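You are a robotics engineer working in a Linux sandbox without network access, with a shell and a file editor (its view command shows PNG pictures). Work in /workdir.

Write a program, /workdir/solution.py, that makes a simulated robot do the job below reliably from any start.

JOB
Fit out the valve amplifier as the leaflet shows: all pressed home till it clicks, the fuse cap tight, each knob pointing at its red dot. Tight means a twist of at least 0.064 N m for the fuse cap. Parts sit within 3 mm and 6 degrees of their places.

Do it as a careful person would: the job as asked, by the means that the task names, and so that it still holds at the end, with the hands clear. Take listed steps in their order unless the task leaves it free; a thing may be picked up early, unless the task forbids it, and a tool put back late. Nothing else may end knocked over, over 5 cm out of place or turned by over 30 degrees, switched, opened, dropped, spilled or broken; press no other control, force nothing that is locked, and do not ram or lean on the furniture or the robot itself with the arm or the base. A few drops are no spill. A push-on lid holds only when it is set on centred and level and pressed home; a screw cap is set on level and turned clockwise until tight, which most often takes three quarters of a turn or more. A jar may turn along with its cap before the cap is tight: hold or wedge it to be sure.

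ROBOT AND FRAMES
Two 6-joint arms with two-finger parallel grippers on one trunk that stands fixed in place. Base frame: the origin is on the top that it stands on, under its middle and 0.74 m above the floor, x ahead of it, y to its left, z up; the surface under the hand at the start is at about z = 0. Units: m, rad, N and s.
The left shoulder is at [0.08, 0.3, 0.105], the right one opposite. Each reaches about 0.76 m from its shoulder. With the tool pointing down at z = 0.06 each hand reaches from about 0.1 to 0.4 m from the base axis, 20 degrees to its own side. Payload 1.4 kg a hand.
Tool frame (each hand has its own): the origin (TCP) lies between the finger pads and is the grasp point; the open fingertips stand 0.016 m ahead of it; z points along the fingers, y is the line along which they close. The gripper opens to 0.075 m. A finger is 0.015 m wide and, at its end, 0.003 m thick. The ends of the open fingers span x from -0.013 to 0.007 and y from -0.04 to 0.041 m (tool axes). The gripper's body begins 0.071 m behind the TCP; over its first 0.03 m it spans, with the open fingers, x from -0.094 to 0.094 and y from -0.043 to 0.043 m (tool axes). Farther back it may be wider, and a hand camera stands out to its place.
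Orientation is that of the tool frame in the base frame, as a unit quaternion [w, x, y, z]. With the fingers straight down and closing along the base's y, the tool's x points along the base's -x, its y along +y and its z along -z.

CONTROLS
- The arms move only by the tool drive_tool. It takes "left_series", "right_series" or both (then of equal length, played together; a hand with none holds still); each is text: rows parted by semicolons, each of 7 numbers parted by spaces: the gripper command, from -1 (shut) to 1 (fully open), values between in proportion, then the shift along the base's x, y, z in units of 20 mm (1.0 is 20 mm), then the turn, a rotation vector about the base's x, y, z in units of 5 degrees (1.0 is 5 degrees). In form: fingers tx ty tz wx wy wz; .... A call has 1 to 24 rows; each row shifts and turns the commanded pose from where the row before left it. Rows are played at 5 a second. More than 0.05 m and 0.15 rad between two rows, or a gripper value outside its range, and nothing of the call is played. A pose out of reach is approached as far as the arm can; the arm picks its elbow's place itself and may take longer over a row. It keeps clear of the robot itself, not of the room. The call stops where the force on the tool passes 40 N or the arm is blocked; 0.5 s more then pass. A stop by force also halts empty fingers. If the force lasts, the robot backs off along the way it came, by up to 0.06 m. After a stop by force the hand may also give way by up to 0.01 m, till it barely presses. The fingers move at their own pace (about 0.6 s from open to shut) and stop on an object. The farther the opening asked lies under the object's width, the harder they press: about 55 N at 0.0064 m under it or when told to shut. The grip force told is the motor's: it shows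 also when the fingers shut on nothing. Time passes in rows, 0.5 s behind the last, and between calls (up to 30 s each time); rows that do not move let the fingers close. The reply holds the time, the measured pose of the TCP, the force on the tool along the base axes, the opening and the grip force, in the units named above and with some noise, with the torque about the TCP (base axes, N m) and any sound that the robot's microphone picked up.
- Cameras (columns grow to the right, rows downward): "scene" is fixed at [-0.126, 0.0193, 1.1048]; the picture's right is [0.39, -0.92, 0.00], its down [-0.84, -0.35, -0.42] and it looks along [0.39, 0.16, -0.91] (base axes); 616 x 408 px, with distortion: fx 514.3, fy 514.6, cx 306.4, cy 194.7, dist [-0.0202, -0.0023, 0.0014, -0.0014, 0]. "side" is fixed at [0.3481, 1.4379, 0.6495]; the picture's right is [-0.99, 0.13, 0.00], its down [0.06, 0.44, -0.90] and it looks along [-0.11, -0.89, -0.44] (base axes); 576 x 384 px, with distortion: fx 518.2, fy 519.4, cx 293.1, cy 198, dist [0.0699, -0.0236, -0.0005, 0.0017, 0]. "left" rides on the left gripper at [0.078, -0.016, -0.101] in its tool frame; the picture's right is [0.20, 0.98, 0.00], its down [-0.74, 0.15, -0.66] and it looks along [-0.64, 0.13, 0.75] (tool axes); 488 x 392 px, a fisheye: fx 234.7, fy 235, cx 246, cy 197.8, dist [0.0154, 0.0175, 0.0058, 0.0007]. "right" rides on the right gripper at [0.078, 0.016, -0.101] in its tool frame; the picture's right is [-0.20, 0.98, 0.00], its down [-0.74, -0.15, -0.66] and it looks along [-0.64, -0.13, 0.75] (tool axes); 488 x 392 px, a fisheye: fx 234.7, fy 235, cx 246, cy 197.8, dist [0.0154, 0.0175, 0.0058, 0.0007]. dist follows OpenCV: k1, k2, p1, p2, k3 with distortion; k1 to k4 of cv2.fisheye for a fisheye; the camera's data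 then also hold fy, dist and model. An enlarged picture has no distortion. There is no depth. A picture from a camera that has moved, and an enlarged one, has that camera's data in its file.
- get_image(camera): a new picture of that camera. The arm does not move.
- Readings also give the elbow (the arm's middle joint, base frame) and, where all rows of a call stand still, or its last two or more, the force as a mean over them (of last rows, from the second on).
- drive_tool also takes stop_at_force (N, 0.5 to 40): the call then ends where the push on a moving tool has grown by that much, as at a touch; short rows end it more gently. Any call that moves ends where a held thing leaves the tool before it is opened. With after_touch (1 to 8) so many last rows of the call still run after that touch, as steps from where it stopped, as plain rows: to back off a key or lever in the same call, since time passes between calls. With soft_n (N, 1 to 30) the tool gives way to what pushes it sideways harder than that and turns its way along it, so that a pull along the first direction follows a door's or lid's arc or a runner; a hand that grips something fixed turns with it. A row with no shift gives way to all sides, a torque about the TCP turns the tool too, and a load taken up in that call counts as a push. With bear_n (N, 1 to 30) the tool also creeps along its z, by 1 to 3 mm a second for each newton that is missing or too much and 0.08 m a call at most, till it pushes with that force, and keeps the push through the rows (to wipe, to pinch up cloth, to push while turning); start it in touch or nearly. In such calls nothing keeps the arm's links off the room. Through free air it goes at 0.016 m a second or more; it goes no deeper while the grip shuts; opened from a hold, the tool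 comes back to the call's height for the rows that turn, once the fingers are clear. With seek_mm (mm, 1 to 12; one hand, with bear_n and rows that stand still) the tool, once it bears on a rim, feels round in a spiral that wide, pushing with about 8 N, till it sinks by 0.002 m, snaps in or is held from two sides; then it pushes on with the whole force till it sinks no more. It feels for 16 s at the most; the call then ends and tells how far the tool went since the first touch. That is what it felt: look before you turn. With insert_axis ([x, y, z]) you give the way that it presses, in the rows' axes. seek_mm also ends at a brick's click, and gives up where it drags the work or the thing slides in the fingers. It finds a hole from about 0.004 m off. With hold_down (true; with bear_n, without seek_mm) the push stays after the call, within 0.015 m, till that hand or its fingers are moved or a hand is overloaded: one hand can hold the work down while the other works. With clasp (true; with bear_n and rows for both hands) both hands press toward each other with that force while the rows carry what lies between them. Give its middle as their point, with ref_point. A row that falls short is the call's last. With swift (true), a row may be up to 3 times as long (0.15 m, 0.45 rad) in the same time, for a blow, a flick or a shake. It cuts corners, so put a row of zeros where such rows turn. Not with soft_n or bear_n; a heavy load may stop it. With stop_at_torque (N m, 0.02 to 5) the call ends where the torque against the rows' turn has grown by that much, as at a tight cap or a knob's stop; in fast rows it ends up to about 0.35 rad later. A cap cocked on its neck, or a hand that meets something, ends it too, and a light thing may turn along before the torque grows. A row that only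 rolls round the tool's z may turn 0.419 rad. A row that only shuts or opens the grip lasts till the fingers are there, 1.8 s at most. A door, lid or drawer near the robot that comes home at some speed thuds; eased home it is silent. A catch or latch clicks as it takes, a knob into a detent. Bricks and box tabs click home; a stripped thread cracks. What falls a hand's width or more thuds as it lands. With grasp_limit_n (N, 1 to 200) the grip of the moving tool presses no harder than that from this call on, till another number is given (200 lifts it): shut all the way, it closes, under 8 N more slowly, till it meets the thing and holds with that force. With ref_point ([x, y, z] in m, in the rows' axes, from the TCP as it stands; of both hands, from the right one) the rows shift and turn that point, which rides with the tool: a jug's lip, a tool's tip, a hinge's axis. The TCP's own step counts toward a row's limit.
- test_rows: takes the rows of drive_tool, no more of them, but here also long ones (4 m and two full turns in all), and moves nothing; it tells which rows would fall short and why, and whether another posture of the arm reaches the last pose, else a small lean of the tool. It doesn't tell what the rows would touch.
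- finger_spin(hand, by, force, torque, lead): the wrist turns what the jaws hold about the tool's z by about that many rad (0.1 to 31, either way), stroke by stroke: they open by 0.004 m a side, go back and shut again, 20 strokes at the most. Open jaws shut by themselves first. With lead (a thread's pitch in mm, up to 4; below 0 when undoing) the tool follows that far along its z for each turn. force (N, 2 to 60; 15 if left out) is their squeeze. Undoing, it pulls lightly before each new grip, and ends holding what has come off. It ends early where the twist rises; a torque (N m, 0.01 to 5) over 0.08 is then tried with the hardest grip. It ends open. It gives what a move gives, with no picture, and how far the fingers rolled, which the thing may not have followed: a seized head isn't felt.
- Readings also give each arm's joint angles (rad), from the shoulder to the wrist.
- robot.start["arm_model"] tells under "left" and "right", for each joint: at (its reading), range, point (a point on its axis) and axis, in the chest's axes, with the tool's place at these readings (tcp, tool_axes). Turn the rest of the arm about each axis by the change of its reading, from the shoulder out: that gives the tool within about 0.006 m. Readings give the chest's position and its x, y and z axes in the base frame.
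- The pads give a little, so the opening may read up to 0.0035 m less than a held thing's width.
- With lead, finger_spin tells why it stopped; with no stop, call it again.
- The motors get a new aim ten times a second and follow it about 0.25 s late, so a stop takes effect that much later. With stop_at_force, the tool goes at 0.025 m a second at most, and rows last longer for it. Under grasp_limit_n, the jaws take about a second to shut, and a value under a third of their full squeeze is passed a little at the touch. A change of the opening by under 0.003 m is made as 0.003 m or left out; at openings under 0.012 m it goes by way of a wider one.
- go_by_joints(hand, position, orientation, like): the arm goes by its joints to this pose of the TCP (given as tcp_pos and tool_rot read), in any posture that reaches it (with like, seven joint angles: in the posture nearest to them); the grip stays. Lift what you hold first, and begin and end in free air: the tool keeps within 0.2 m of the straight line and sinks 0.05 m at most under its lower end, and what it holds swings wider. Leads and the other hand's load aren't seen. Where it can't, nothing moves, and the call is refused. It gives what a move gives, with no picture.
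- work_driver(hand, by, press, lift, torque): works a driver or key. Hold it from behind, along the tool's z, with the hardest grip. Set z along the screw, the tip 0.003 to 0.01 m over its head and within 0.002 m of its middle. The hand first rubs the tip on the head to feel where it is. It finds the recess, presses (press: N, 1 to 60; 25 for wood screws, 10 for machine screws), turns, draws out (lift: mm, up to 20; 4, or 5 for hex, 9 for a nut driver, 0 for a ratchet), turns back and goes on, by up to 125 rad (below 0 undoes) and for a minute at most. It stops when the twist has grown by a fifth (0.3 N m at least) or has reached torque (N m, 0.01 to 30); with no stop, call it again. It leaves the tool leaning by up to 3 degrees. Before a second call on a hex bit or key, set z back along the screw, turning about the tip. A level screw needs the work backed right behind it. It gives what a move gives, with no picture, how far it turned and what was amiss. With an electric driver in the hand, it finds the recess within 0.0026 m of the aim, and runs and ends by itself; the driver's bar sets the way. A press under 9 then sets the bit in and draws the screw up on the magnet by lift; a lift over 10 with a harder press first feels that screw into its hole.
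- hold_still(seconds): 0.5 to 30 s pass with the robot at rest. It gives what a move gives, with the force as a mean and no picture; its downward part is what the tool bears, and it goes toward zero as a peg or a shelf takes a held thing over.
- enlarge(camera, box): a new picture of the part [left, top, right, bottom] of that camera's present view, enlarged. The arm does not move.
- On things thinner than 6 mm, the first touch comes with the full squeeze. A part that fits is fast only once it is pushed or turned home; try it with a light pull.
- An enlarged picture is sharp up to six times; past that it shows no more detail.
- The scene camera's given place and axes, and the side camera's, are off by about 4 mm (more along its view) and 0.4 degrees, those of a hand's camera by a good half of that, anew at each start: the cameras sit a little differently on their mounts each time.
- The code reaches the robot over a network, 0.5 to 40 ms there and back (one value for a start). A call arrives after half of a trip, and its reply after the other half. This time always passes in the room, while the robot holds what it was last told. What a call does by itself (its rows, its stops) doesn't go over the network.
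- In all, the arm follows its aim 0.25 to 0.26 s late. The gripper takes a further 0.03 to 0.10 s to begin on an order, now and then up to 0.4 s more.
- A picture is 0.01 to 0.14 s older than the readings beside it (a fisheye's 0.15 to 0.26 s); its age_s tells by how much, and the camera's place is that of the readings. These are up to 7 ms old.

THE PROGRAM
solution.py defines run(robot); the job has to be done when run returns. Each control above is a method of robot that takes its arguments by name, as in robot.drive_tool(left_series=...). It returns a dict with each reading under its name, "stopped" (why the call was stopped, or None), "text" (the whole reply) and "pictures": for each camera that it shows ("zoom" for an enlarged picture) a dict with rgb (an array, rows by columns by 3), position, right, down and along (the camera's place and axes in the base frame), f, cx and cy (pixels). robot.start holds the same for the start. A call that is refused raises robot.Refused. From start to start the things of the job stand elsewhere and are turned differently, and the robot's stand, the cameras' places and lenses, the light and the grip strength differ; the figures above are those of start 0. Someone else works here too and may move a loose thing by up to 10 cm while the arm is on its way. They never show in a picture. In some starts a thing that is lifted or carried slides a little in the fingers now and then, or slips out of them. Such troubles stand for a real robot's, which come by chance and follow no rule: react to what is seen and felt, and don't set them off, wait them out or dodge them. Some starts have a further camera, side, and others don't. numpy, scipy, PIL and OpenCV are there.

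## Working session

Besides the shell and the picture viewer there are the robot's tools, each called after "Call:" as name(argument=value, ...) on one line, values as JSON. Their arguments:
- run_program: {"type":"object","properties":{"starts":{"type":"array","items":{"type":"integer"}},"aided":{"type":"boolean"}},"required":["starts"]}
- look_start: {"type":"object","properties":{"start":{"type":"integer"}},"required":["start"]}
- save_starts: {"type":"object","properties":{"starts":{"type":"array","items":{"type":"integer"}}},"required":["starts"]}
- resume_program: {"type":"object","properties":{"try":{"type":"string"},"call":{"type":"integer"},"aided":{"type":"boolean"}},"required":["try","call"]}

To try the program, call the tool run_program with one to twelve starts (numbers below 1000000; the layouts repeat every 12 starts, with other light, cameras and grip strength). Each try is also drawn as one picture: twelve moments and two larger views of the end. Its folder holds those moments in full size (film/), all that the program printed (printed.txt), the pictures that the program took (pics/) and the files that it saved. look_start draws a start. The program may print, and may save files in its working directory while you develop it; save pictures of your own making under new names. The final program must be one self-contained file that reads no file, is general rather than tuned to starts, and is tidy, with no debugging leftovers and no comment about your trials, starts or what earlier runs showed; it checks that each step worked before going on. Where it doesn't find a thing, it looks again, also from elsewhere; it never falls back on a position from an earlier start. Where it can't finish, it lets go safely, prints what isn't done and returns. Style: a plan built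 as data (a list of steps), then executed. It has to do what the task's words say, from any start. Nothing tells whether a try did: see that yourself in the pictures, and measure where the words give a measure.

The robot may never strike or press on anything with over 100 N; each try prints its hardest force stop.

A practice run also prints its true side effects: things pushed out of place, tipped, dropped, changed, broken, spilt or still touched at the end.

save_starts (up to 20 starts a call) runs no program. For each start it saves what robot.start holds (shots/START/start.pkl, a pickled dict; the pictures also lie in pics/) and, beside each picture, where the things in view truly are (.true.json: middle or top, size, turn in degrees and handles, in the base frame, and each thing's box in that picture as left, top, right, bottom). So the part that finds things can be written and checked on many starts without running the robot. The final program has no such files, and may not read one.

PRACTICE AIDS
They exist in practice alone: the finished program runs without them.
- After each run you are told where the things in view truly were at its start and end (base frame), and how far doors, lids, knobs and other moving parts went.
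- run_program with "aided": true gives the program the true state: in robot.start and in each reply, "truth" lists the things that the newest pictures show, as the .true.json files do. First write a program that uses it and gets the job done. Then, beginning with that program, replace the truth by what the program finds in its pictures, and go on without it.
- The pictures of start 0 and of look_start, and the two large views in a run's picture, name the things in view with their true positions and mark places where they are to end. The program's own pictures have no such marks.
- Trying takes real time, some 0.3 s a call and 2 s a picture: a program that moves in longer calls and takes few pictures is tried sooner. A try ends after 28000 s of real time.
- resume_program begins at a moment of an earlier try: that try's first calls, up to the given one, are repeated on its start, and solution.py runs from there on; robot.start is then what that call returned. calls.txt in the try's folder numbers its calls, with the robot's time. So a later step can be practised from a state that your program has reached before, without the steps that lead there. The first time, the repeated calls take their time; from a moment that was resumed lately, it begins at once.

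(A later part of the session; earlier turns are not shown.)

Call:
run_program(starts=[212,213,214,215,216,217,218,219,220,221,222,223])

```text
start 212: the program ran to its end; ended at 1718 s after 1418 calls; force stops 0; side effects: none; picture: runs/036_start212/film.png
truly, at the start (base frame, m): valve amplifier chassis middle [0.247, 0.021, 0.057], turned -166.0 degrees; ceramic fuse middle [0.324, -0.249, 0.024], turned -88.0 degrees; output valve middle [0.198, 0.381, 0.052], turned -87.0 degrees; output valve middle [0.317, 0.387, 0.052], turned -87.0 degrees; rectifier valve middle [0.261, 0.314, 0.056], turned -87.0 degrees; preamp valve middle [0.196, 0.311, 0.042], turned -87.0 degrees; valve shield middle [0.384, -0.188, 0.052], turned -88.0 degrees; preamp valve middle [0.326, 0.317, 0.042], turned -87.0 degrees; valve shield middle [0.388, -0.304, 0.052], turned -88.0 degrees; pointer knob middle [0.26, -0.193, 0.029], turned -88.0 degrees; pointer knob middle [0.262, -0.251, 0.029], turned -88.0 degrees; pointer knob middle [0.264, -0.309, 0.029], turned -88.0 degrees; fuse cap middle [0.326, -0.306, 0.033], turned -88.0 degrees; pilot lens middle [0.322, -0.191, 0.029], turned -88.0 degrees; amplifier parts board middle [0.324, -0.249, 0.01], turned -88.0 degrees; valve block middle [0.259, 0.349, 0.01], turned -87.0 degrees
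truly, at the end (base frame, m): valve amplifier chassis middle [0.247, 0.021, 0.057], turned -166.0 degrees; output valve middle [0.259, -0.026, 0.1], turned -76.0 degrees; output valve middle [0.313, -0.012, 0.1], turned -106.0 degrees; rectifier valve middle [0.205, -0.04, 0.105], turned -90.0 degrees; preamp valve middle [0.367, 0.088, 0.09], turned 29.0 degrees; valve shield middle [0.367, 0.088, 0.09], turned -90.0 degrees; preamp valve middle [0.323, 0.055, 0.09], turned -151.0 degrees; valve shield middle [0.323, 0.055, 0.09], turned -1.0 degrees; pointer knob middle [0.22, 0.068, 0.068], turned -166.0 degrees; pointer knob middle [0.167, 0.054, 0.068], turned -166.0 degrees; pointer knob middle [0.273, 0.081, 0.068], turned -166.0 degrees; fuse cap middle [0.147, 0.008, 0.083], turned -1.0 degrees; pilot lens middle [0.104, 0.038, 0.068], turned 150.0 degrees
The amplifier is fitted out.

start 213: the program ran to its end; ended at 1849 s after 1530 calls; force stops 0; side effects: none; picture: runs/036_start213/film.png
truly, at the start (base frame, m): valve amplifier chassis middle [0.291, -0.221, 0.057], turned -74.0 degrees; ceramic fuse middle [0.267, -0.551, 0.024], turned -110.0 degrees; output valve middle [0.125, 0.148, 0.015], turned -43.0 degrees; output valve middle [0.305, 0.085, 0.052], turned -90.0 degrees; rectifier valve middle [0.245, 0.015, 0.056], turned -90.0 degrees; preamp valve middle [0.18, 0.015, 0.042], turned -90.0 degrees; valve shield middle [0.346, -0.518, 0.052], turned -110.0 degrees; preamp valve middle [0.31, 0.015, 0.042], turned -90.0 degrees; valve shield middle [0.306, -0.627, 0.052], turned -110.0 degrees; pointer knob middle [0.229, -0.476, 0.029], turned -110.0 degrees; pointer knob middle [0.209, -0.53, 0.029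], turned -110.0 degrees; pointer knob middle [0.189, -0.585, 0.029], turned -110.0 degrees; fuse cap middle [0.248, -0.606, 0.033], turned -110.0 degrees; pilot lens middle [0.287, -0.497, 0.029], turned -110.0 degrees; blue shorts middle [0.414, 0.347, 0.031], its own corners (two of the hem, then the upper outer ends) [[0.381, 0.294, 0.001], [0.481, 0.255, 0.001], [0.483, 0.431, 0.001], [0.352, 0.374, 0.002]], the middle of its top edge [0.329, 0.432, 0.001], 20% lying open; amplifier leaflet middle [0.566, -0.413, 0.133], turned -95.0 degrees
truly, at the end (base frame, m): valve amplifier chassis middle [0.291, -0.221, 0.057], turned -74.0 degrees; ceramic fuse middle [0.307, -0.32, 0.075], turned -134.0 degrees; output valve middle [0.322, -0.154, 0.1], turned 173.0 degrees; output valve middle [0.337, -0.208, 0.1], turned -179.0 degrees; rectifier valve middle [0.353, -0.261, 0.104], turned -120.0 degrees; preamp valve middle [0.255, -0.146, 0.09], turned -148.0 degrees; valve shield middle [0.255, -0.146, 0.09], turned -44.0 degrees; preamp valve middle [0.221, -0.104, 0.09], turned -13.0 degrees; valve shield middle [0.221, -0.104, 0.09], turned 31.0 degrees; pointer knob middle [0.261, -0.303, 0.068], turned -73.0 degrees; pointer knob middle [0.23, -0.197, 0.068], turned -74.0 degrees; pointer knob middle [0.245, -0.25, 0.068], turned -73.0 degrees; fuse cap middle [0.307, -0.32, 0.083], turned -14.0 degrees; pilot lens middle [0.279, -0.365, 0.068], turned -104.0 degrees
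The amplifier is fitted out.

start 214: the program ran to its end; ended at 1868 s after 1567 calls; force stops 0; side effects: none; picture: runs/036_start214/film.png
truly, at the start (base frame, m): valve amplifier chassis middle [0.286, 0.32, 0.057], turned 85.0 degrees; ceramic fuse middle [0.313, -0.003, 0.024], turned -88.0 degrees; output valve middle [0.11, 0.678, 0.015], turned 9.0 degrees; output valve middle [0.311, 0.634, 0.052], turned -89.0 degrees; rectifier valve middle [0.252, 0.563, 0.056], turned -89.0 degrees; preamp valve middle [0.187, 0.562, 0.042], turned -89.0 degrees; valve shield middle [0.373, 0.058, 0.052], turned -88.0 degrees; preamp valve middle [0.317, 0.564, 0.042], turned -89.0 degrees; valve shield middle [0.378, -0.058, 0.052], turned -88.0 degrees; pointer knob middle [0.249, 0.053, 0.029], turned -88.0 degrees; pointer knob middle [0.251, -0.005, 0.029], turned -88.0 degrees; pointer knob middle [0.254, -0.063, 0.029], turned -88.0 degrees; fuse cap middle [0.316, -0.061, 0.033], turned -88.0 degrees; pilot lens middle [0.311, 0.055, 0.029], turned -88.0 degrees; red band t-shirt middle [0.377, -0.223, 0.037], its own corners (two of the hem, then the upper outer ends) [[0.436, -0.197, 0.001], [0.386, -0.244, 0.001], [0.272, -0.211, 0.006], [0.351, -0.182, 0.001]], the middle of its top edge [0.365, -0.209, 0.076], 16% lying open; amplifier leaflet middle [0.548, 0.144, 0.133], turned -84.0 degrees
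truly, at the end (base frame, m): valve amplifier chassis middle [0.286, 0.32, 0.057], turned 85.0 degrees; ceramic fuse middle [0.306, 0.418, 0.075], turned -20.0 degrees; output valve middle [0.233, 0.268, 0.1], turned 80.0 degrees; output valve middle [0.238, 0.324, 0.1], turned -80.0 degrees; rectifier valve middle [0.243, 0.38, 0.104], turned -171.0 degrees; preamp valve middle [0.309, 0.185, 0.09], turned 174.0 degrees; valve shield middle [0.293, 0.237, 0.09], turned -34.0 degrees; preamp valve middle [0.293, 0.237, 0.09], turned -95.0 degrees; valve shield middle [0.309, 0.185, 0.09], turned -139.0 degrees; pointer knob middle [0.343, 0.385, 0.068], turned 85.0 degrees; pointer knob middle [0.339, 0.33, 0.068], turned 85.0 degrees; pointer knob middle [0.334, 0.276, 0.068], turned 85.0 degrees; fuse cap middle [0.306, 0.419, 0.083], turned -36.0 degrees; pilot lens middle [0.349, 0.45, 0.068], turned -50.0 degrees
The amplifier is fitted out.

start 215: the program ran to its end; ended at 1920 s after 1641 calls; force stops 0; side effects: none; picture: runs/036_start215/film.png
truly, at the start (base frame, m): valve amplifier chassis middle [0.248, 0.069, 0.057], turned 3.0 degrees; ceramic fuse middle [0.25, -0.173, 0.024], turned -61.0 degrees; output valve middle [0.123, 0.43, 0.015], turned -49.0 degrees; output valve middle [0.305, 0.385, 0.052], turned -90.0 degrees; rectifier valve middle [0.245, 0.315, 0.056], turned -90.0 degrees; preamp valve middle [0.18, 0.315, 0.042], turned -90.0 degrees; valve shield middle [0.277, -0.092, 0.052], turned -61.0 degrees; preamp valve middle [0.31, 0.315, 0.042], turned -90.0 degrees; valve shield middle [0.333, -0.194, 0.052], turned -61.0 degrees; pointer knob middle [0.168, -0.152, 0.029], turned -61.0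 degrees; pointer knob middle [0.196, -0.203, 0.029], turned -61.0 degrees; pointer knob middle [0.224, -0.254, 0.029], turned -61.0 degrees; fuse cap middle [0.278, -0.224, 0.033], turned -61.0 degrees; pilot lens middle [0.222, -0.122, 0.029], turned -61.0 degrees; valve block middle [0.245, 0.35, 0.01], turned -90.0 degrees; red band t-shirt middle [0.377, -0.473, 0.037], its own corners (two of the hem, then the upper outer ends) [[0.436, -0.447, 0.001], [0.386, -0.494, 0.001], [0.272, -0.461, 0.006], [0.351, -0.432, 0.001]], the middle of its top edge [0.365, -0.459, 0.076], 16% lying open
truly, at the end (base frame, m): valve amplifier chassis middle [0.248, 0.069, 0.057], turned 3.0 degrees; output valve middle [0.19, 0.114, 0.1], turned 164.0 degrees; output valve middle [0.246, 0.117, 0.1], turned -102.0 degrees; rectifier valve middle [0.302, 0.12, 0.104], turned -161.0 degrees; preamp valve middle [0.118, 0.027, 0.09], turned 77.0 degrees; valve shield middle [0.167, 0.051, 0.09], turned -12.0 degrees; preamp valve middle [0.167, 0.051, 0.09], turned -162.0 degrees; valve shield middle [0.118, 0.027, 0.09], turned -13.0 degrees; pointer knob middle [0.321, 0.02, 0.068], turned 3.0 degrees; pointer knob middle [0.266, 0.018, 0.068], turned 3.0 degrees; pointer knob middle [0.211, 0.015, 0.068], turned 4.0 degrees; fuse cap middle [0.349, 0.062, 0.083], turned 3.0 degrees; pilot lens middle [0.386, 0.024, 0.068], turned -87.0 degrees
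inner shield: the valve shield does not go in
The amplifier is fitted out.

start 216: the program ran to its end; ended at 1965 s after 1621 calls; force stops 0; side effects: none; picture: runs/036_start216/film.png
truly, at the start (base frame, m): valve amplifier chassis middle [0.293, 0.282, 0.057], turned -83.0 degrees; ceramic fuse middle [0.286, -0.048, 0.024], turned -59.0 degrees; output valve middle [0.137, 0.647, 0.015], turned -55.0 degrees; output valve middle [0.305, 0.585, 0.052], turned -90.0 degrees; rectifier valve middle [0.245, 0.515, 0.056], turned -90.0 degrees; preamp valve middle [0.18, 0.515, 0.042], turned -90.0 degrees; valve shield middle [0.309, 0.034, 0.052], turned -59.0 degrees; preamp valve middle [0.31, 0.515, 0.042], turned -90.0 degrees; valve shield middle [0.369, -0.065, 0.052], turned -59.0 degrees; pointer knob middle [0.203, -0.03, 0.029], turned -59.0 degrees; pointer knob middle [0.233, -0.08, 0.029], turned -59.0 degrees; pointer knob middle [0.263, -0.13, 0.029], turned -59.0 degrees; fuse cap middle [0.316, -0.097, 0.033], turned -59.0 degrees; pilot lens middle [0.256, 0.002, 0.029], turned -59.0 degrees; red band t-shirt middle [0.377, -0.272, 0.037], its own corners (two of the hem, then the upper outer ends) [[0.436, -0.247, 0.001], [0.386, -0.294, 0.001], [0.271, -0.261, 0.006], [0.351, -0.232, 0.001]], the middle of its top edge [0.363, -0.254, 0.073], 17% lying open; amplifier leaflet middle [0.556, 0.133, 0.133], turned -84.0 degrees
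truly, at the end (base frame, m): valve amplifier chassis middle [0.293, 0.282, 0.057], turned -83.0 degrees; output valve middle [0.334, 0.344, 0.1], turned 91.0 degrees; output valve middle [0.341, 0.288, 0.1], turned 157.0 degrees; rectifier valve middle [0.347, 0.232, 0.104], turned -159.0 degrees; preamp valve middle [0.269, 0.362, 0.09], turned 158.0 degrees; valve shield middle [0.269, 0.362, 0.09], turned -53.0 degrees; preamp valve middle [0.242, 0.409, 0.09], turned -54.0 degrees; valve shield middle [0.242, 0.409, 0.09], turned -38.0 degrees; pointer knob middle [0.243, 0.261, 0.068], turned -83.0 degrees; pointer knob middle [0.236, 0.316, 0.068], turned -83.0 degrees; pointer knob middle [0.25, 0.207, 0.068], turned -83.0 degrees; fuse cap middle [0.293, 0.182, 0.083], turned 7.0 degrees; pilot lens middle [0.257, 0.142, 0.068], turned -53.0 degrees; valve block middle [0.245, 0.549, 0.01], turned -90.0 degrees
left output valve: the output valve can't be set down as it is held
The amplifier is fitted out.

start 217: the program ran to its end; ended at 2100 s after 1708 calls; force stops 0; side effects: none; picture: runs/036_start217/film.png
truly, at the start (base frame, m): valve amplifier chassis middle [0.251, 0.059, 0.057], turned 0.0 degrees; ceramic fuse middle [0.29, -0.169, 0.024], turned -71.0 degrees; output valve middle [0.116, 0.435, 0.015], turned -95.0 degrees; output valve middle [0.305, 0.385, 0.052], turned -90.0 degrees; rectifier valve middle [0.245, 0.315, 0.056], turned -90.0 degrees; preamp valve middle [0.18, 0.315, 0.042], turned -90.0 degrees; valve shield middle [0.329, -0.094, 0.052], turned -71.0 degrees; preamp valve middle [0.31, 0.315, 0.042], turned -90.0 degrees; valve shield middle [0.367, -0.203, 0.052], turned -71.0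 degrees; pointer knob middle [0.212, -0.134, 0.029], turned -71.0 degrees; pointer knob middle [0.231, -0.189, 0.029], turned -71.0 degrees; pointer knob middle [0.25, -0.244, 0.029], turned -71.0 degrees; fuse cap middle [0.309, -0.223, 0.033], turned -71.0 degrees; pilot lens middle [0.271, -0.114, 0.029], turned -71.0 degrees; valve block middle [0.245, 0.35, 0.01], turned -90.0 degrees; red band t-shirt middle [0.377, -0.473, 0.037], its own corners (two of the hem, then the upper outer ends) [[0.436, -0.447, 0.001], [0.386, -0.494, 0.001], [0.272, -0.461, 0.006], [0.351, -0.432, 0.001]], the middle of its top edge [0.365, -0.459, 0.076], 16% lying open
truly, at the end (base frame, m): valve amplifier chassis middle [0.251, 0.059, 0.057], turned 0.0 degrees; ceramic fuse middle [0.351, 0.046, 0.075], turned -14.0 degrees; output valve middle [0.195, 0.107, 0.1], turned 132.0 degrees; output valve middle [0.251, 0.106, 0.101], turned -105.0 degrees; rectifier valve middle [0.307, 0.107, 0.104], turned -150.0 degrees; preamp valve middle [0.119, 0.024, 0.09], turned 89.0 degrees; valve shield middle [0.169, 0.045, 0.09], turned -105.0 degrees; preamp valve middle [0.169, 0.045, 0.09], turned -165.0 degrees; valve shield middle [0.119, 0.024, 0.09], turned -120.0 degrees; pointer knob middle [0.211, 0.007, 0.068], turned 0.0 degrees; pointer knob middle [0.321, 0.007, 0.068], turned 0.0 degrees; pointer knob middle [0.266, 0.007, 0.068], turned 0.0 degrees; fuse cap middle [0.351, 0.047, 0.083], turned 1.0 degrees; pilot lens middle [0.386, 0.007, 0.068], turned -105.0 degrees
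right knob: the knob is not where it was
The amplifier is fitted out.

start 218: the program ran to its end; ended at 1773 s after 1569 calls; force stops 0; side effects: none; picture: runs/036_start218/film.png
truly, at the start (base frame, m): valve amplifier chassis middle [0.302, 0.084, 0.057], turned -99.0 degrees; ceramic fuse middle [0.241, -0.215, 0.024], turned -96.0 degrees; output valve middle [0.185, 0.385, 0.052], turned -90.0 degrees; output valve middle [0.305, 0.385, 0.052], turned -90.0 degrees; rectifier valve middle [0.245, 0.315, 0.056], turned -90.0 degrees; preamp valve middle [0.18, 0.315, 0.042], turned -90.0 degrees; valve shield middle [0.308, -0.164, 0.052], turned -96.0 degrees; preamp valve middle [0.31, 0.315, 0.042], turned -90.0 degrees; valve shield middle [0.297, -0.279, 0.052], turned -96.0 degrees; pointer knob middle [0.185, -0.151, 0.029], turned -96.0 degrees; pointer knob middle [0.179, -0.209, 0.029], turned -96.0 degrees; pointer knob middle [0.173, -0.267, 0.029], turned -96.0 degrees; fuse cap middle [0.235, -0.273, 0.033], turned -96.0 degrees; pilot lens middle [0.247, -0.158, 0.029], turned -96.0 degrees; valve block middle [0.245, 0.35, 0.01], turned -90.0 degrees; red band t-shirt middle [0.377, -0.473, 0.037], its own corners (two of the hem, then the upper outer ends) [[0.436, -0.447, 0.001], [0.386, -0.494, 0.001], [0.272, -0.461, 0.006], [0.351, -0.432, 0.001]], the middle of its top edge [0.365, -0.459, 0.076], 16% lying open
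truly, at the end (base frame, m): valve amplifier chassis middle [0.302, 0.084, 0.057], turned -99.0 degrees; ceramic fuse middle [0.275, -0.013, 0.075], turned 36.0 degrees; output valve middle [0.358, 0.132, 0.1], turned -159.0 degrees; output valve middle [0.349, 0.077, 0.1], turned 142.0 degrees; rectifier valve middle [0.341, 0.021, 0.104], turned -98.0 degrees; preamp valve middle [0.288, 0.22, 0.09], turned -24.0 degrees; valve shield middle [0.301, 0.167, 0.09], turned -114.0 degrees; preamp valve middle [0.301, 0.167, 0.09], turned -130.0 degrees; valve shield middle [0.288, 0.22, 0.09], turned -160.0 degrees; pointer knob middle [0.257, 0.131, 0.068], turned -99.0 degrees; pointer knob middle [0.248, 0.077, 0.068], turned -98.0 degrees; pointer knob middle [0.24, 0.023, 0.068], turned -98.0 degrees; fuse cap middle [0.275, -0.013, 0.083], turned 81.0 degrees; pilot lens middle [0.23, -0.041, 0.068], turned 6.0 degrees
The amplifier is fitted out.

start 219: the program ran to its end; ended at 2392 s after 1832 calls; force stops 0; side effects: none; picture: runs/036_start219/film.png
truly, at the start (base frame, m): valve amplifier chassis middle [0.269, 0.071, 0.057], turned 82.0 degrees; ceramic fuse middle [0.245, -0.25, 0.024], turned -104.0 degrees; output valve middle [0.17, 0.448, 0.015], turned -110.0 degrees; output valve middle [0.314, 0.376, 0.052], turned -96.0 degrees; rectifier valve middle [0.247, 0.312, 0.056], turned -96.0 degrees; preamp valve middle [0.182, 0.319, 0.042], turned -96.0 degrees; valve shield middle [0.319, -0.208, 0.052], turned -104.0 degrees; preamp valve middle [0.311, 0.306, 0.042], turned -96.0 degrees; valve shield middle [0.292, -0.321, 0.052], turned -104.0 degrees; pointer knob middle [0.199, -0.179, 0.029],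 turned -104.0 degrees; pointer knob middle [0.185, -0.235, 0.029], turned -104.0 degrees; pointer knob middle [0.171, -0.292, 0.029], turned -104.0 degrees; fuse cap middle [0.232, -0.306, 0.033], turned -104.0 degrees; pilot lens middle [0.259, -0.193, 0.029], turned -104.0 degrees; valve block middle [0.25, 0.347, 0.01], turned -96.0 degrees; amplifier parts board middle [0.245, -0.25, 0.01], turned -104.0 degrees
truly, at the end (base frame, m): valve amplifier chassis middle [0.269, 0.071, 0.057], turned 82.0 degrees; output valve middle [0.214, 0.022, 0.1], turned 123.0 degrees; output valve middle [0.221, 0.078, 0.1], turned 172.0 degrees; rectifier valve middle [0.229, 0.133, 0.104], turned -173.0 degrees; preamp valve middle [0.286, -0.064, 0.09], turned -143.0 degrees; valve shield middle [0.286, -0.064, 0.09], turned -53.0 degrees; preamp valve middle [0.272, -0.012, 0.09], turned -97.0 degrees; valve shield middle [0.272, -0.012, 0.09], turned -98.0 degrees; pointer knob middle [0.315, 0.025, 0.068], turned 83.0 degrees; pointer knob middle [0.323, 0.079, 0.068], turned 82.0 degrees; pointer knob middle [0.33, 0.134, 0.068], turned 83.0 degrees; fuse cap middle [0.294, 0.169, 0.083], turned -67.0 degrees; pilot lens middle [0.338, 0.198, 0.068], turned -143.0 degrees
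left output valve: the output valve is not where it was
left output valve: the left arm was stopped: stopped in row 9 (left hand): the held thing left the tool; the commanded pose is now the measured one
The amplifier is fitted out.

start 220: the program ran to its end; ended at 2385 s after 1620 calls; force stops 0; side effects: none; picture: runs/036_start220/film.png
truly, at the start (base frame, m): valve amplifier chassis middle [0.277, 0.288, 0.057], turned -83.0 degrees; output valve middle [0.06, 0.631, 0.015], turned 80.0 degrees; output valve middle [0.255, 0.585, 0.052], turned -90.0 degrees; rectifier valve middle [0.195, 0.515, 0.056], turned -90.0 degrees; preamp valve middle [0.13, 0.515, 0.042], turned -90.0 degrees; valve shield middle [0.332, 0.034, 0.052], turned -90.0 degrees; preamp valve middle [0.26, 0.515, 0.042], turned -90.0 degrees; valve shield middle [0.333, -0.082, 0.052], turned -90.0 degrees; pointer knob middle [0.208, 0.033, 0.029], turned -90.0 degrees; pointer knob middle [0.209, -0.025, 0.029], turned -90.0 degrees; pointer knob middle [0.209, -0.083, 0.029], turned -90.0 degrees; fuse cap middle [0.271, -0.083, 0.033], turned -90.0 degrees; pilot lens middle [0.27, 0.033, 0.029], turned -90.0 degrees; red band t-shirt middle [0.327, -0.273, 0.037], its own corners (two of the hem, then the upper outer ends) [[0.386, -0.247, 0.001], [0.336, -0.294, 0.001], [0.222, -0.261, 0.006], [0.301, -0.232, 0.001]], the middle of its top edge [0.315, -0.259, 0.076], 16% lying open; amplifier leaflet middle [0.527, 0.141, 0.133], turned -92.0 degrees; amplifier parts board middle [0.271, -0.025, 0.01], turned -90.0 degrees
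truly, at the end (base frame, m): valve amplifier chassis middle [0.277, 0.289, 0.057], turned -83.0 degrees; output valve middle [0.318, 0.35, 0.1], turned 91.0 degrees; output valve middle [0.324, 0.294, 0.1], turned 142.0 degrees; rectifier valve middle [0.331, 0.239, 0.104], turned -159.0 degrees; preamp valve middle [0.253, 0.368, 0.09], turned 141.0 degrees; valve shield middle [0.253, 0.368, 0.09], turned -83.0 degrees; preamp valve middle [0.227, 0.416, 0.09], turned -53.0 degrees; valve shield middle [0.226, 0.416, 0.09], turned -53.0 degrees; pointer knob middle [0.22, 0.322, 0.068], turned -83.0 degrees; pointer knob middle [0.233, 0.213, 0.068], turned -84.0 degrees; pointer knob middle [0.227, 0.268, 0.068], turned -83.0 degrees; fuse cap middle [0.277, 0.188, 0.083], turned -23.0 degrees; pilot lens middle [0.241, 0.148, 0.068], turned -83.0 degrees; valve block middle [0.195, 0.55, 0.01], turned -90.0 degrees
The amplifier is fitted out.

start 221: the program ran to its end; ended at 2172 s after 1738 calls; force stops 0; side effects: none; picture: runs/036_start221/film.png
truly, at the start (base frame, m): valve amplifier chassis middle [0.252, 0.278, 0.057], turned -90.0 degrees; output valve middle [0.107, 0.595, 0.015], turned -100.0 degrees; output valve middle [0.305, 0.585, 0.052], turned -90.0 degrees; rectifier valve middle [0.245, 0.515, 0.056], turned -90.0 degrees; preamp valve middle [0.18, 0.515, 0.042], turned -90.0 degrees; valve shield middle [0.313, 0.032, 0.052], turned -85.0 degrees; preamp valve middle [0.31, 0.515, 0.042], turned -90.0 degrees; valve shield middle [0.323, -0.084, 0.052], turned -85.0 degrees; pointer knob middle [0.19, 0.022, 0.029], turned -85.0 degrees; pointer knob middle [0.194, -0.036, 0.029], turned -85.0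 degrees; pointer knob middle [0.199, -0.093, 0.029], turned -85.0 degrees; fuse cap middle [0.261, -0.088, 0.033], turned -85.0 degrees; pilot lens middle [0.252, 0.027, 0.029], turned -85.0 degrees; red band t-shirt middle [0.377, -0.272, 0.037], its own corners (two of the hem, then the upper outer ends) [[0.436, -0.247, 0.001], [0.386, -0.294, 0.001], [0.271, -0.261, 0.006], [0.351, -0.232, 0.001]], the middle of its top edge [0.363, -0.254, 0.073], 17% lying open; amplifier leaflet middle [0.534, 0.087, 0.133], turned -92.0 degrees; valve block middle [0.245, 0.55, 0.01], turned -90.0 degrees
truly, at the end (base frame, m): valve amplifier chassis middle [0.252, 0.278, 0.057], turned -91.0 degrees; output valve middle [0.301, 0.333, 0.1], turned 78.0 degrees; output valve middle [0.3, 0.277, 0.1], turned -75.0 degrees; rectifier valve middle [0.3, 0.221, 0.104], turned -166.0 degrees; preamp valve middle [0.239, 0.36, 0.09], turned -165.0 degrees; valve shield middle [0.239, 0.36, 0.09], turned -60.0 degrees; preamp valve middle [0.218, 0.41, 0.09], turned -45.0 degrees; valve shield middle [0.218, 0.41, 0.09], turned 44.0 degrees; pointer knob middle [0.2, 0.318, 0.068], turned -90.0 degrees; pointer knob middle [0.2, 0.263, 0.068], turned -91.0 degrees; pointer knob middle [0.199, 0.208, 0.068], turned -91.0 degrees; fuse cap middle [0.239, 0.178, 0.083], turned -31.0 degrees; pilot lens middle [0.199, 0.143, 0.068], turned -91.0 degrees; valve block middle [0.245, 0.55, 0.01], turned -90.0 degrees
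left output valve: the output valve is not where it was
The amplifier is fitted out.

start 222: the program ran to its end; ended at 2115 s after 1671 calls; force stops 0; side effects: none; picture: runs/036_start222/film.png
truly, at the start (base frame, m): valve amplifier chassis middle [0.245, 0.277, 0.057], turned -80.0 degrees; ceramic fuse middle [0.243, -0.035, 0.024], turned -93.0 degrees; output valve middle [0.118, 0.65, 0.015], turned 56.0 degrees; output valve middle [0.305, 0.585, 0.052], turned -90.0 degrees; rectifier valve middle [0.245, 0.515, 0.056], turned -90.0 degrees; preamp valve middle [0.18, 0.515, 0.042], turned -90.0 degrees; valve shield middle [0.308, 0.02, 0.052], turned -93.0 degrees; preamp valve middle [0.31, 0.515, 0.042], turned -90.0 degrees; valve shield middle [0.302, -0.096, 0.052], turned -93.0 degrees; pointer knob middle [0.184, 0.026, 0.029], turned -93.0 degrees; pointer knob middle [0.181, -0.032, 0.029], turned -93.0 degrees; pointer knob middle [0.179, -0.09, 0.029], turned -93.0 degrees; fuse cap middle [0.24, -0.093, 0.033], turned -93.0 degrees; pilot lens middle [0.246, 0.023, 0.029], turned -93.0 degrees; red band t-shirt middle [0.377, -0.272, 0.037], its own corners (two of the hem, then the upper outer ends) [[0.436, -0.247, 0.001], [0.386, -0.294, 0.001], [0.271, -0.261, 0.006], [0.351, -0.232, 0.001]], the middle of its top edge [0.363, -0.255, 0.073], 17% lying open; amplifier leaflet middle [0.533, 0.176, 0.133], turned -103.0 degrees
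truly, at the end (base frame, m): valve amplifier chassis middle [0.245, 0.277, 0.057], turned -81.0 degrees; ceramic fuse middle [0.25, 0.177, 0.075], turned -95.0 degrees; output valve middle [0.283, 0.341, 0.1], turned 81.0 degrees; output valve middle [0.292, 0.285, 0.1], turned 159.0 degrees; rectifier valve middle [0.302, 0.23, 0.104], turned -141.0 degrees; preamp valve middle [0.218, 0.356, 0.09], turned -95.0 degrees; valve shield middle [0.218, 0.356, 0.09], turned 9.0 degrees; preamp valve middle [0.189, 0.402, 0.09], turned -20.0 degrees; valve shield middle [0.189, 0.402, 0.09], turned 54.0 degrees; pointer knob middle [0.187, 0.308, 0.068], turned -81.0 degrees; pointer knob middle [0.205, 0.2, 0.068], turned -81.0 degrees; pointer knob middle [0.196, 0.254, 0.068], turned -81.0 degrees; fuse cap middle [0.25, 0.177, 0.083], turned -95.0 degrees; pilot lens middle [0.216, 0.136, 0.068], turned 17.0 degrees; valve block middle [0.245, 0.55, 0.01], turned -90.0 degrees
pilot lens: the pilot lens is not where it was
The amplifier is fitted out.

start 223: the program ran to its end; ended at 1862 s after 1548 calls; force stops 1, the hardest at 40 N; side effects: none; picture: runs/036_start223/film.png
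truly, at the start (base frame, m): valve amplifier chassis middle [0.24, 0.085, 0.057], turned 79.0 degrees; ceramic fuse middle [0.283, -0.254, 0.024], turned -87.0 degrees; output valve middle [0.161, 0.449, 0.015], turned 72.0 degrees; output valve middle [0.305, 0.385, 0.052], turned -90.0 degrees; rectifier valve middle [0.245, 0.315, 0.056], turned -90.0 degrees; preamp valve middle [0.18, 0.315, 0.042], turned -90.0 degrees; valve shield middle [0.342, -0.193, 0.052], turned -87.0 degrees; preamp valve middle [0.31, 0.315, 0.042], turned -90.0 degrees; valve shield middle [0.347, -0.309, 0.052], turned -87.0 degrees; pointer knob middle [0.218, -0.2, 0.029], turned -87.0 degrees; pointer knob middle [0.221, -0.258, 0.029], turned -87.0 degrees; pointer knob middle [0.224, -0.315, 0.029], turned -87.0 degrees; fuse cap middle [0.286, -0.312, 0.033], turned -87.0 degrees; pilot lens middle [0.28, -0.197, 0.029], turned -87.0 degrees; amplifier parts board middle [0.283, -0.254, 0.01], turned -87.0 degrees; valve block middle [0.245, 0.35, 0.01], turned -90.0 degrees
truly, at the end (base frame, m): valve amplifier chassis middle [0.24, 0.085, 0.057], turned 79.0 degrees; ceramic fuse middle [0.271, 0.18, 0.075], turned -43.0 degrees; output valve middle [0.182, 0.04, 0.1], turned 12.0 degrees; output valve middle [0.193, 0.095, 0.1], turned -176.0 degrees; rectifier valve middle [0.204, 0.149, 0.104], turned -101.0 degrees; preamp valve middle [0.248, -0.051, 0.09], turned -146.0 degrees; valve shield middle [0.248, -0.051, 0.09], turned -12.0 degrees; preamp valve middle [0.238, 0.002, 0.09], turned -101.0 degrees; valve shield middle [0.238, 0.002, 0.09], turned 18.0 degrees; pointer knob middle [0.305, 0.144, 0.068], turned 79.0 degrees; pointer knob middle [0.294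, 0.09, 0.068], turned 79.0 degrees; pointer knob middle [0.283, 0.036, 0.068], turned 80.0 degrees; fuse cap middle [0.271, 0.181, 0.083], turned -11.0 degrees; pilot lens middle [0.318, 0.207, 0.068], turned -130.0 degrees
The amplifier is fitted out.
```

```bash
cd /workdir; cmp solution.py dev/cand_036.py && echo same; ls runs | tail -15; ls runs/036_start223 runs/036_start223/film; for s in 215 216 217 219 221 222 223; do echo == $s; cat runs/036_start$s/printed.txt; done; grep -n -i "stop" runs/036_start223/calls.txt | head
```

```text
same
035_start202
035_start207
035_start211
036_start212
036_start213
036_start214
036_start215
036_start216
036_start217
036_start218
036_start219
036_start220
036_start221
036_start222
036_start223
runs/036_start223:
calls.txt
film
film.png
pics
printed.txt
solution.py

runs/036_start223/film:
00_0s.png
01_69s.png
02_126s.png
03_265s.png
04_488s.png
05_689s.png
06_817s.png
07_1022s.png
08_1358s.png
09_1641s.png
10_1730s.png
11_1862s.png
== 215
inner shield: the valve shield does not go in
The amplifier is fitted out.
== 216
left output valve: the output valve can't be set down as it is held
The amplifier is fitted out.
== 217
right knob: the knob is not where it was
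The amplifier is fitted out.
== 219
left output valve: the output valve is not where it was
left output valve: the left arm was stopped: stopped in row 9 (left hand): the held thing left the tool; the commanded pose is now the measured one
The amplifier is fitted out.
== 221
left output valve: the output valve is not where it was
The amplifier is fitted out.
== 222
pilot lens: the pilot lens is not where it was
The amplifier is fitted out.
== 223
The amplifier is fitted out.
```

View /workdir/runs/036_start219/film.png

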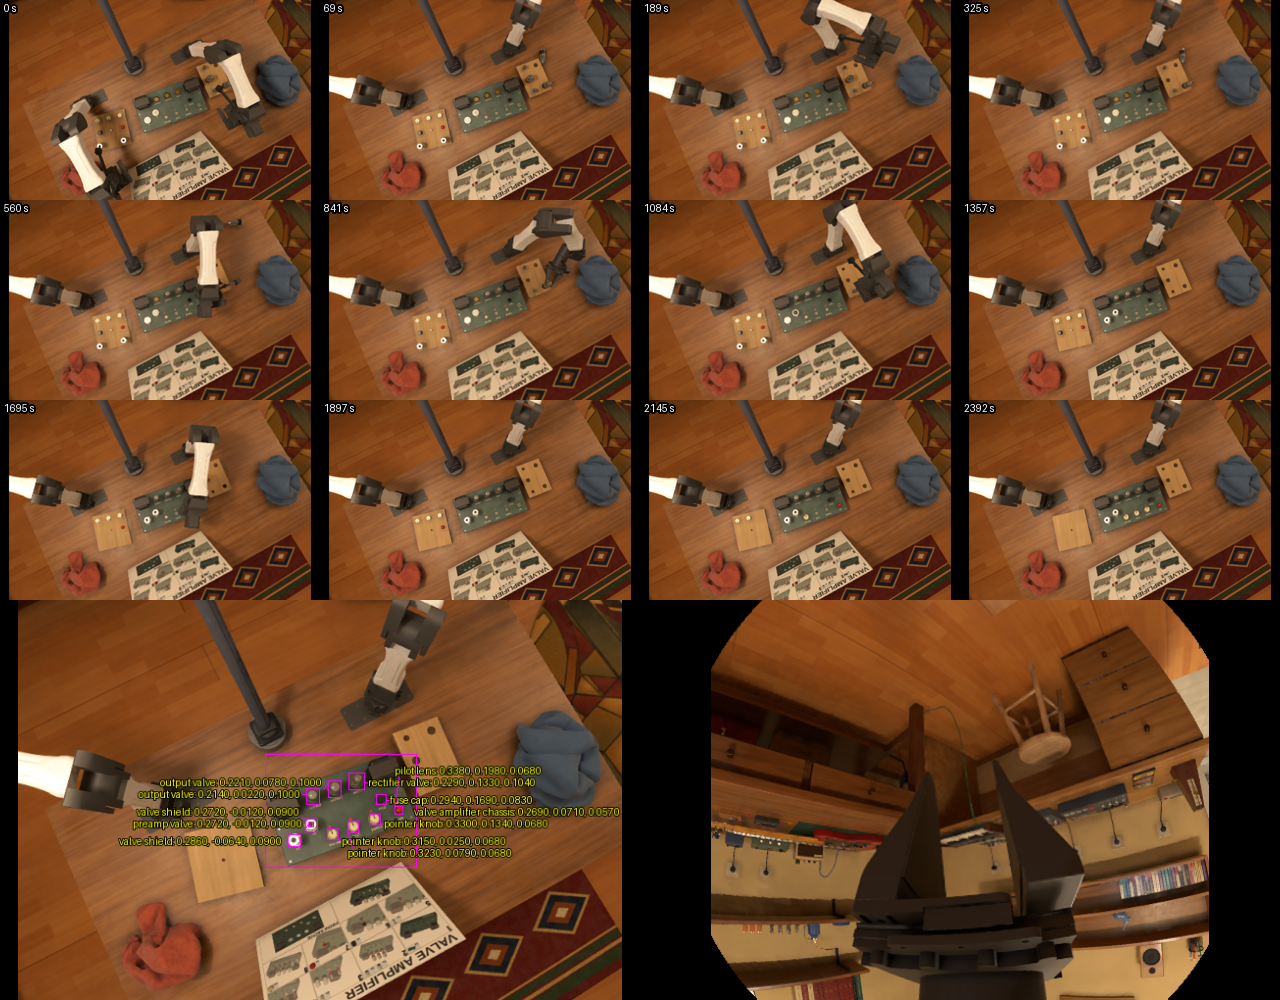

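```bash
cd /workdir; python3 - <<'E'
from PIL import Image
import glob
ims=[]
for s in range(212,224):
    im=Image.open(f'runs/036_start{s}/film.png').convert('RGB')
    ims.append(im.crop((0,600,640,1000)))
for k in range(2):
    W=Image.new('RGB',(1280,1200))
    for i,im in enumerate(ims[6*k:6*k+6]):
        W.paste(im,((i%2)*640,(i//2)*400))
    W.save(f'/tmp/end036_{k}.png')
E
head -c 600 runs/036_start223/calls.txt; echo; wc -l runs/036_start223/calls.txt; ls runs/036_start223/pics | head -5; ls runs/036_start223/pics | wc -l; cat dev/off.py dev/mont.py
```

```text
1 1.6 s drive_tool
2 2.8 s drive_tool
3 3.5 s drive_tool
4 3.5 s get_image
5 3.6 s enlarge
6 5.0 s drive_tool
7 5.7 s drive_tool
8 5.7 s get_image
9 5.8 s enlarge
10 10.8 s drive_tool
11 12.3 s drive_tool
12 13.4 s drive_tool
13 14.2 s drive_tool
14 14.2 s get_image
15 14.3 s enlarge
16 15.6 s drive_tool
17 16.3 s drive_tool
18 16.4 s get_image
19 16.4 s enlarge
20 21.5 s drive_tool
21 21.5 s get_image
22 35.5 s enlarge
23 37.2 s get_image
24 47.8 s enlarge
25 50.2 s get_image
26 62.8 s enlarge
27 65.8 s get_image
28 68.8 s enlarge
29 69.5 s get_image
30 75.1 s drive_tool
31 75.8 s drive_tool

1548 runs/036_start223/calls.txt
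000_left.json
000_left.png
000_right.json
000_right.png
000_scene.json
672
from lib import *
import json
def pic(run,name):
    d=json.load(open(f'/workdir/runs/{run}/pics/{name}.json')); d['rgb']=cv2.imread(f'/workdir/runs/{run}/pics/{name}.png')[:,:,::-1].copy()
    return Picture(d)
def names(run):
    return sorted([os.path.basename(f)[:-4] for f in glob.glob(f'/workdir/runs/{run}/pics/*.png')],key=lambda n:int(n.split('_')[0]))
import numpy as np, cv2
def mont(ims,cols=4,out='/tmp/a.png',size=None,labels=None):
    if size: ims=[cv2.resize(i,size,interpolation=cv2.INTER_AREA) for i in ims]
    h=max(i.shape[0] for i in ims); w=max(i.shape[1] for i in ims); rows=(len(ims)+cols-1)//cols
    W=np.zeros((rows*h,cols*w,3),np.uint8)
    for k,i in enumerate(ims):
        if i.ndim==2: i=np.dstack([i]*3)
        y,x=k//cols*h,k%cols*w
        W[y:y+i.shape[0],x:x+i.shape[1]]=np.clip(i,0,255)
        if labels is not None: cv2.putText(W,str(labels[k]),(x+3,y+14),0,0.5,(0,255,255),1,cv2.LINE_AA)
    cv2.imwrite(out,W[:,:,::-1])
```

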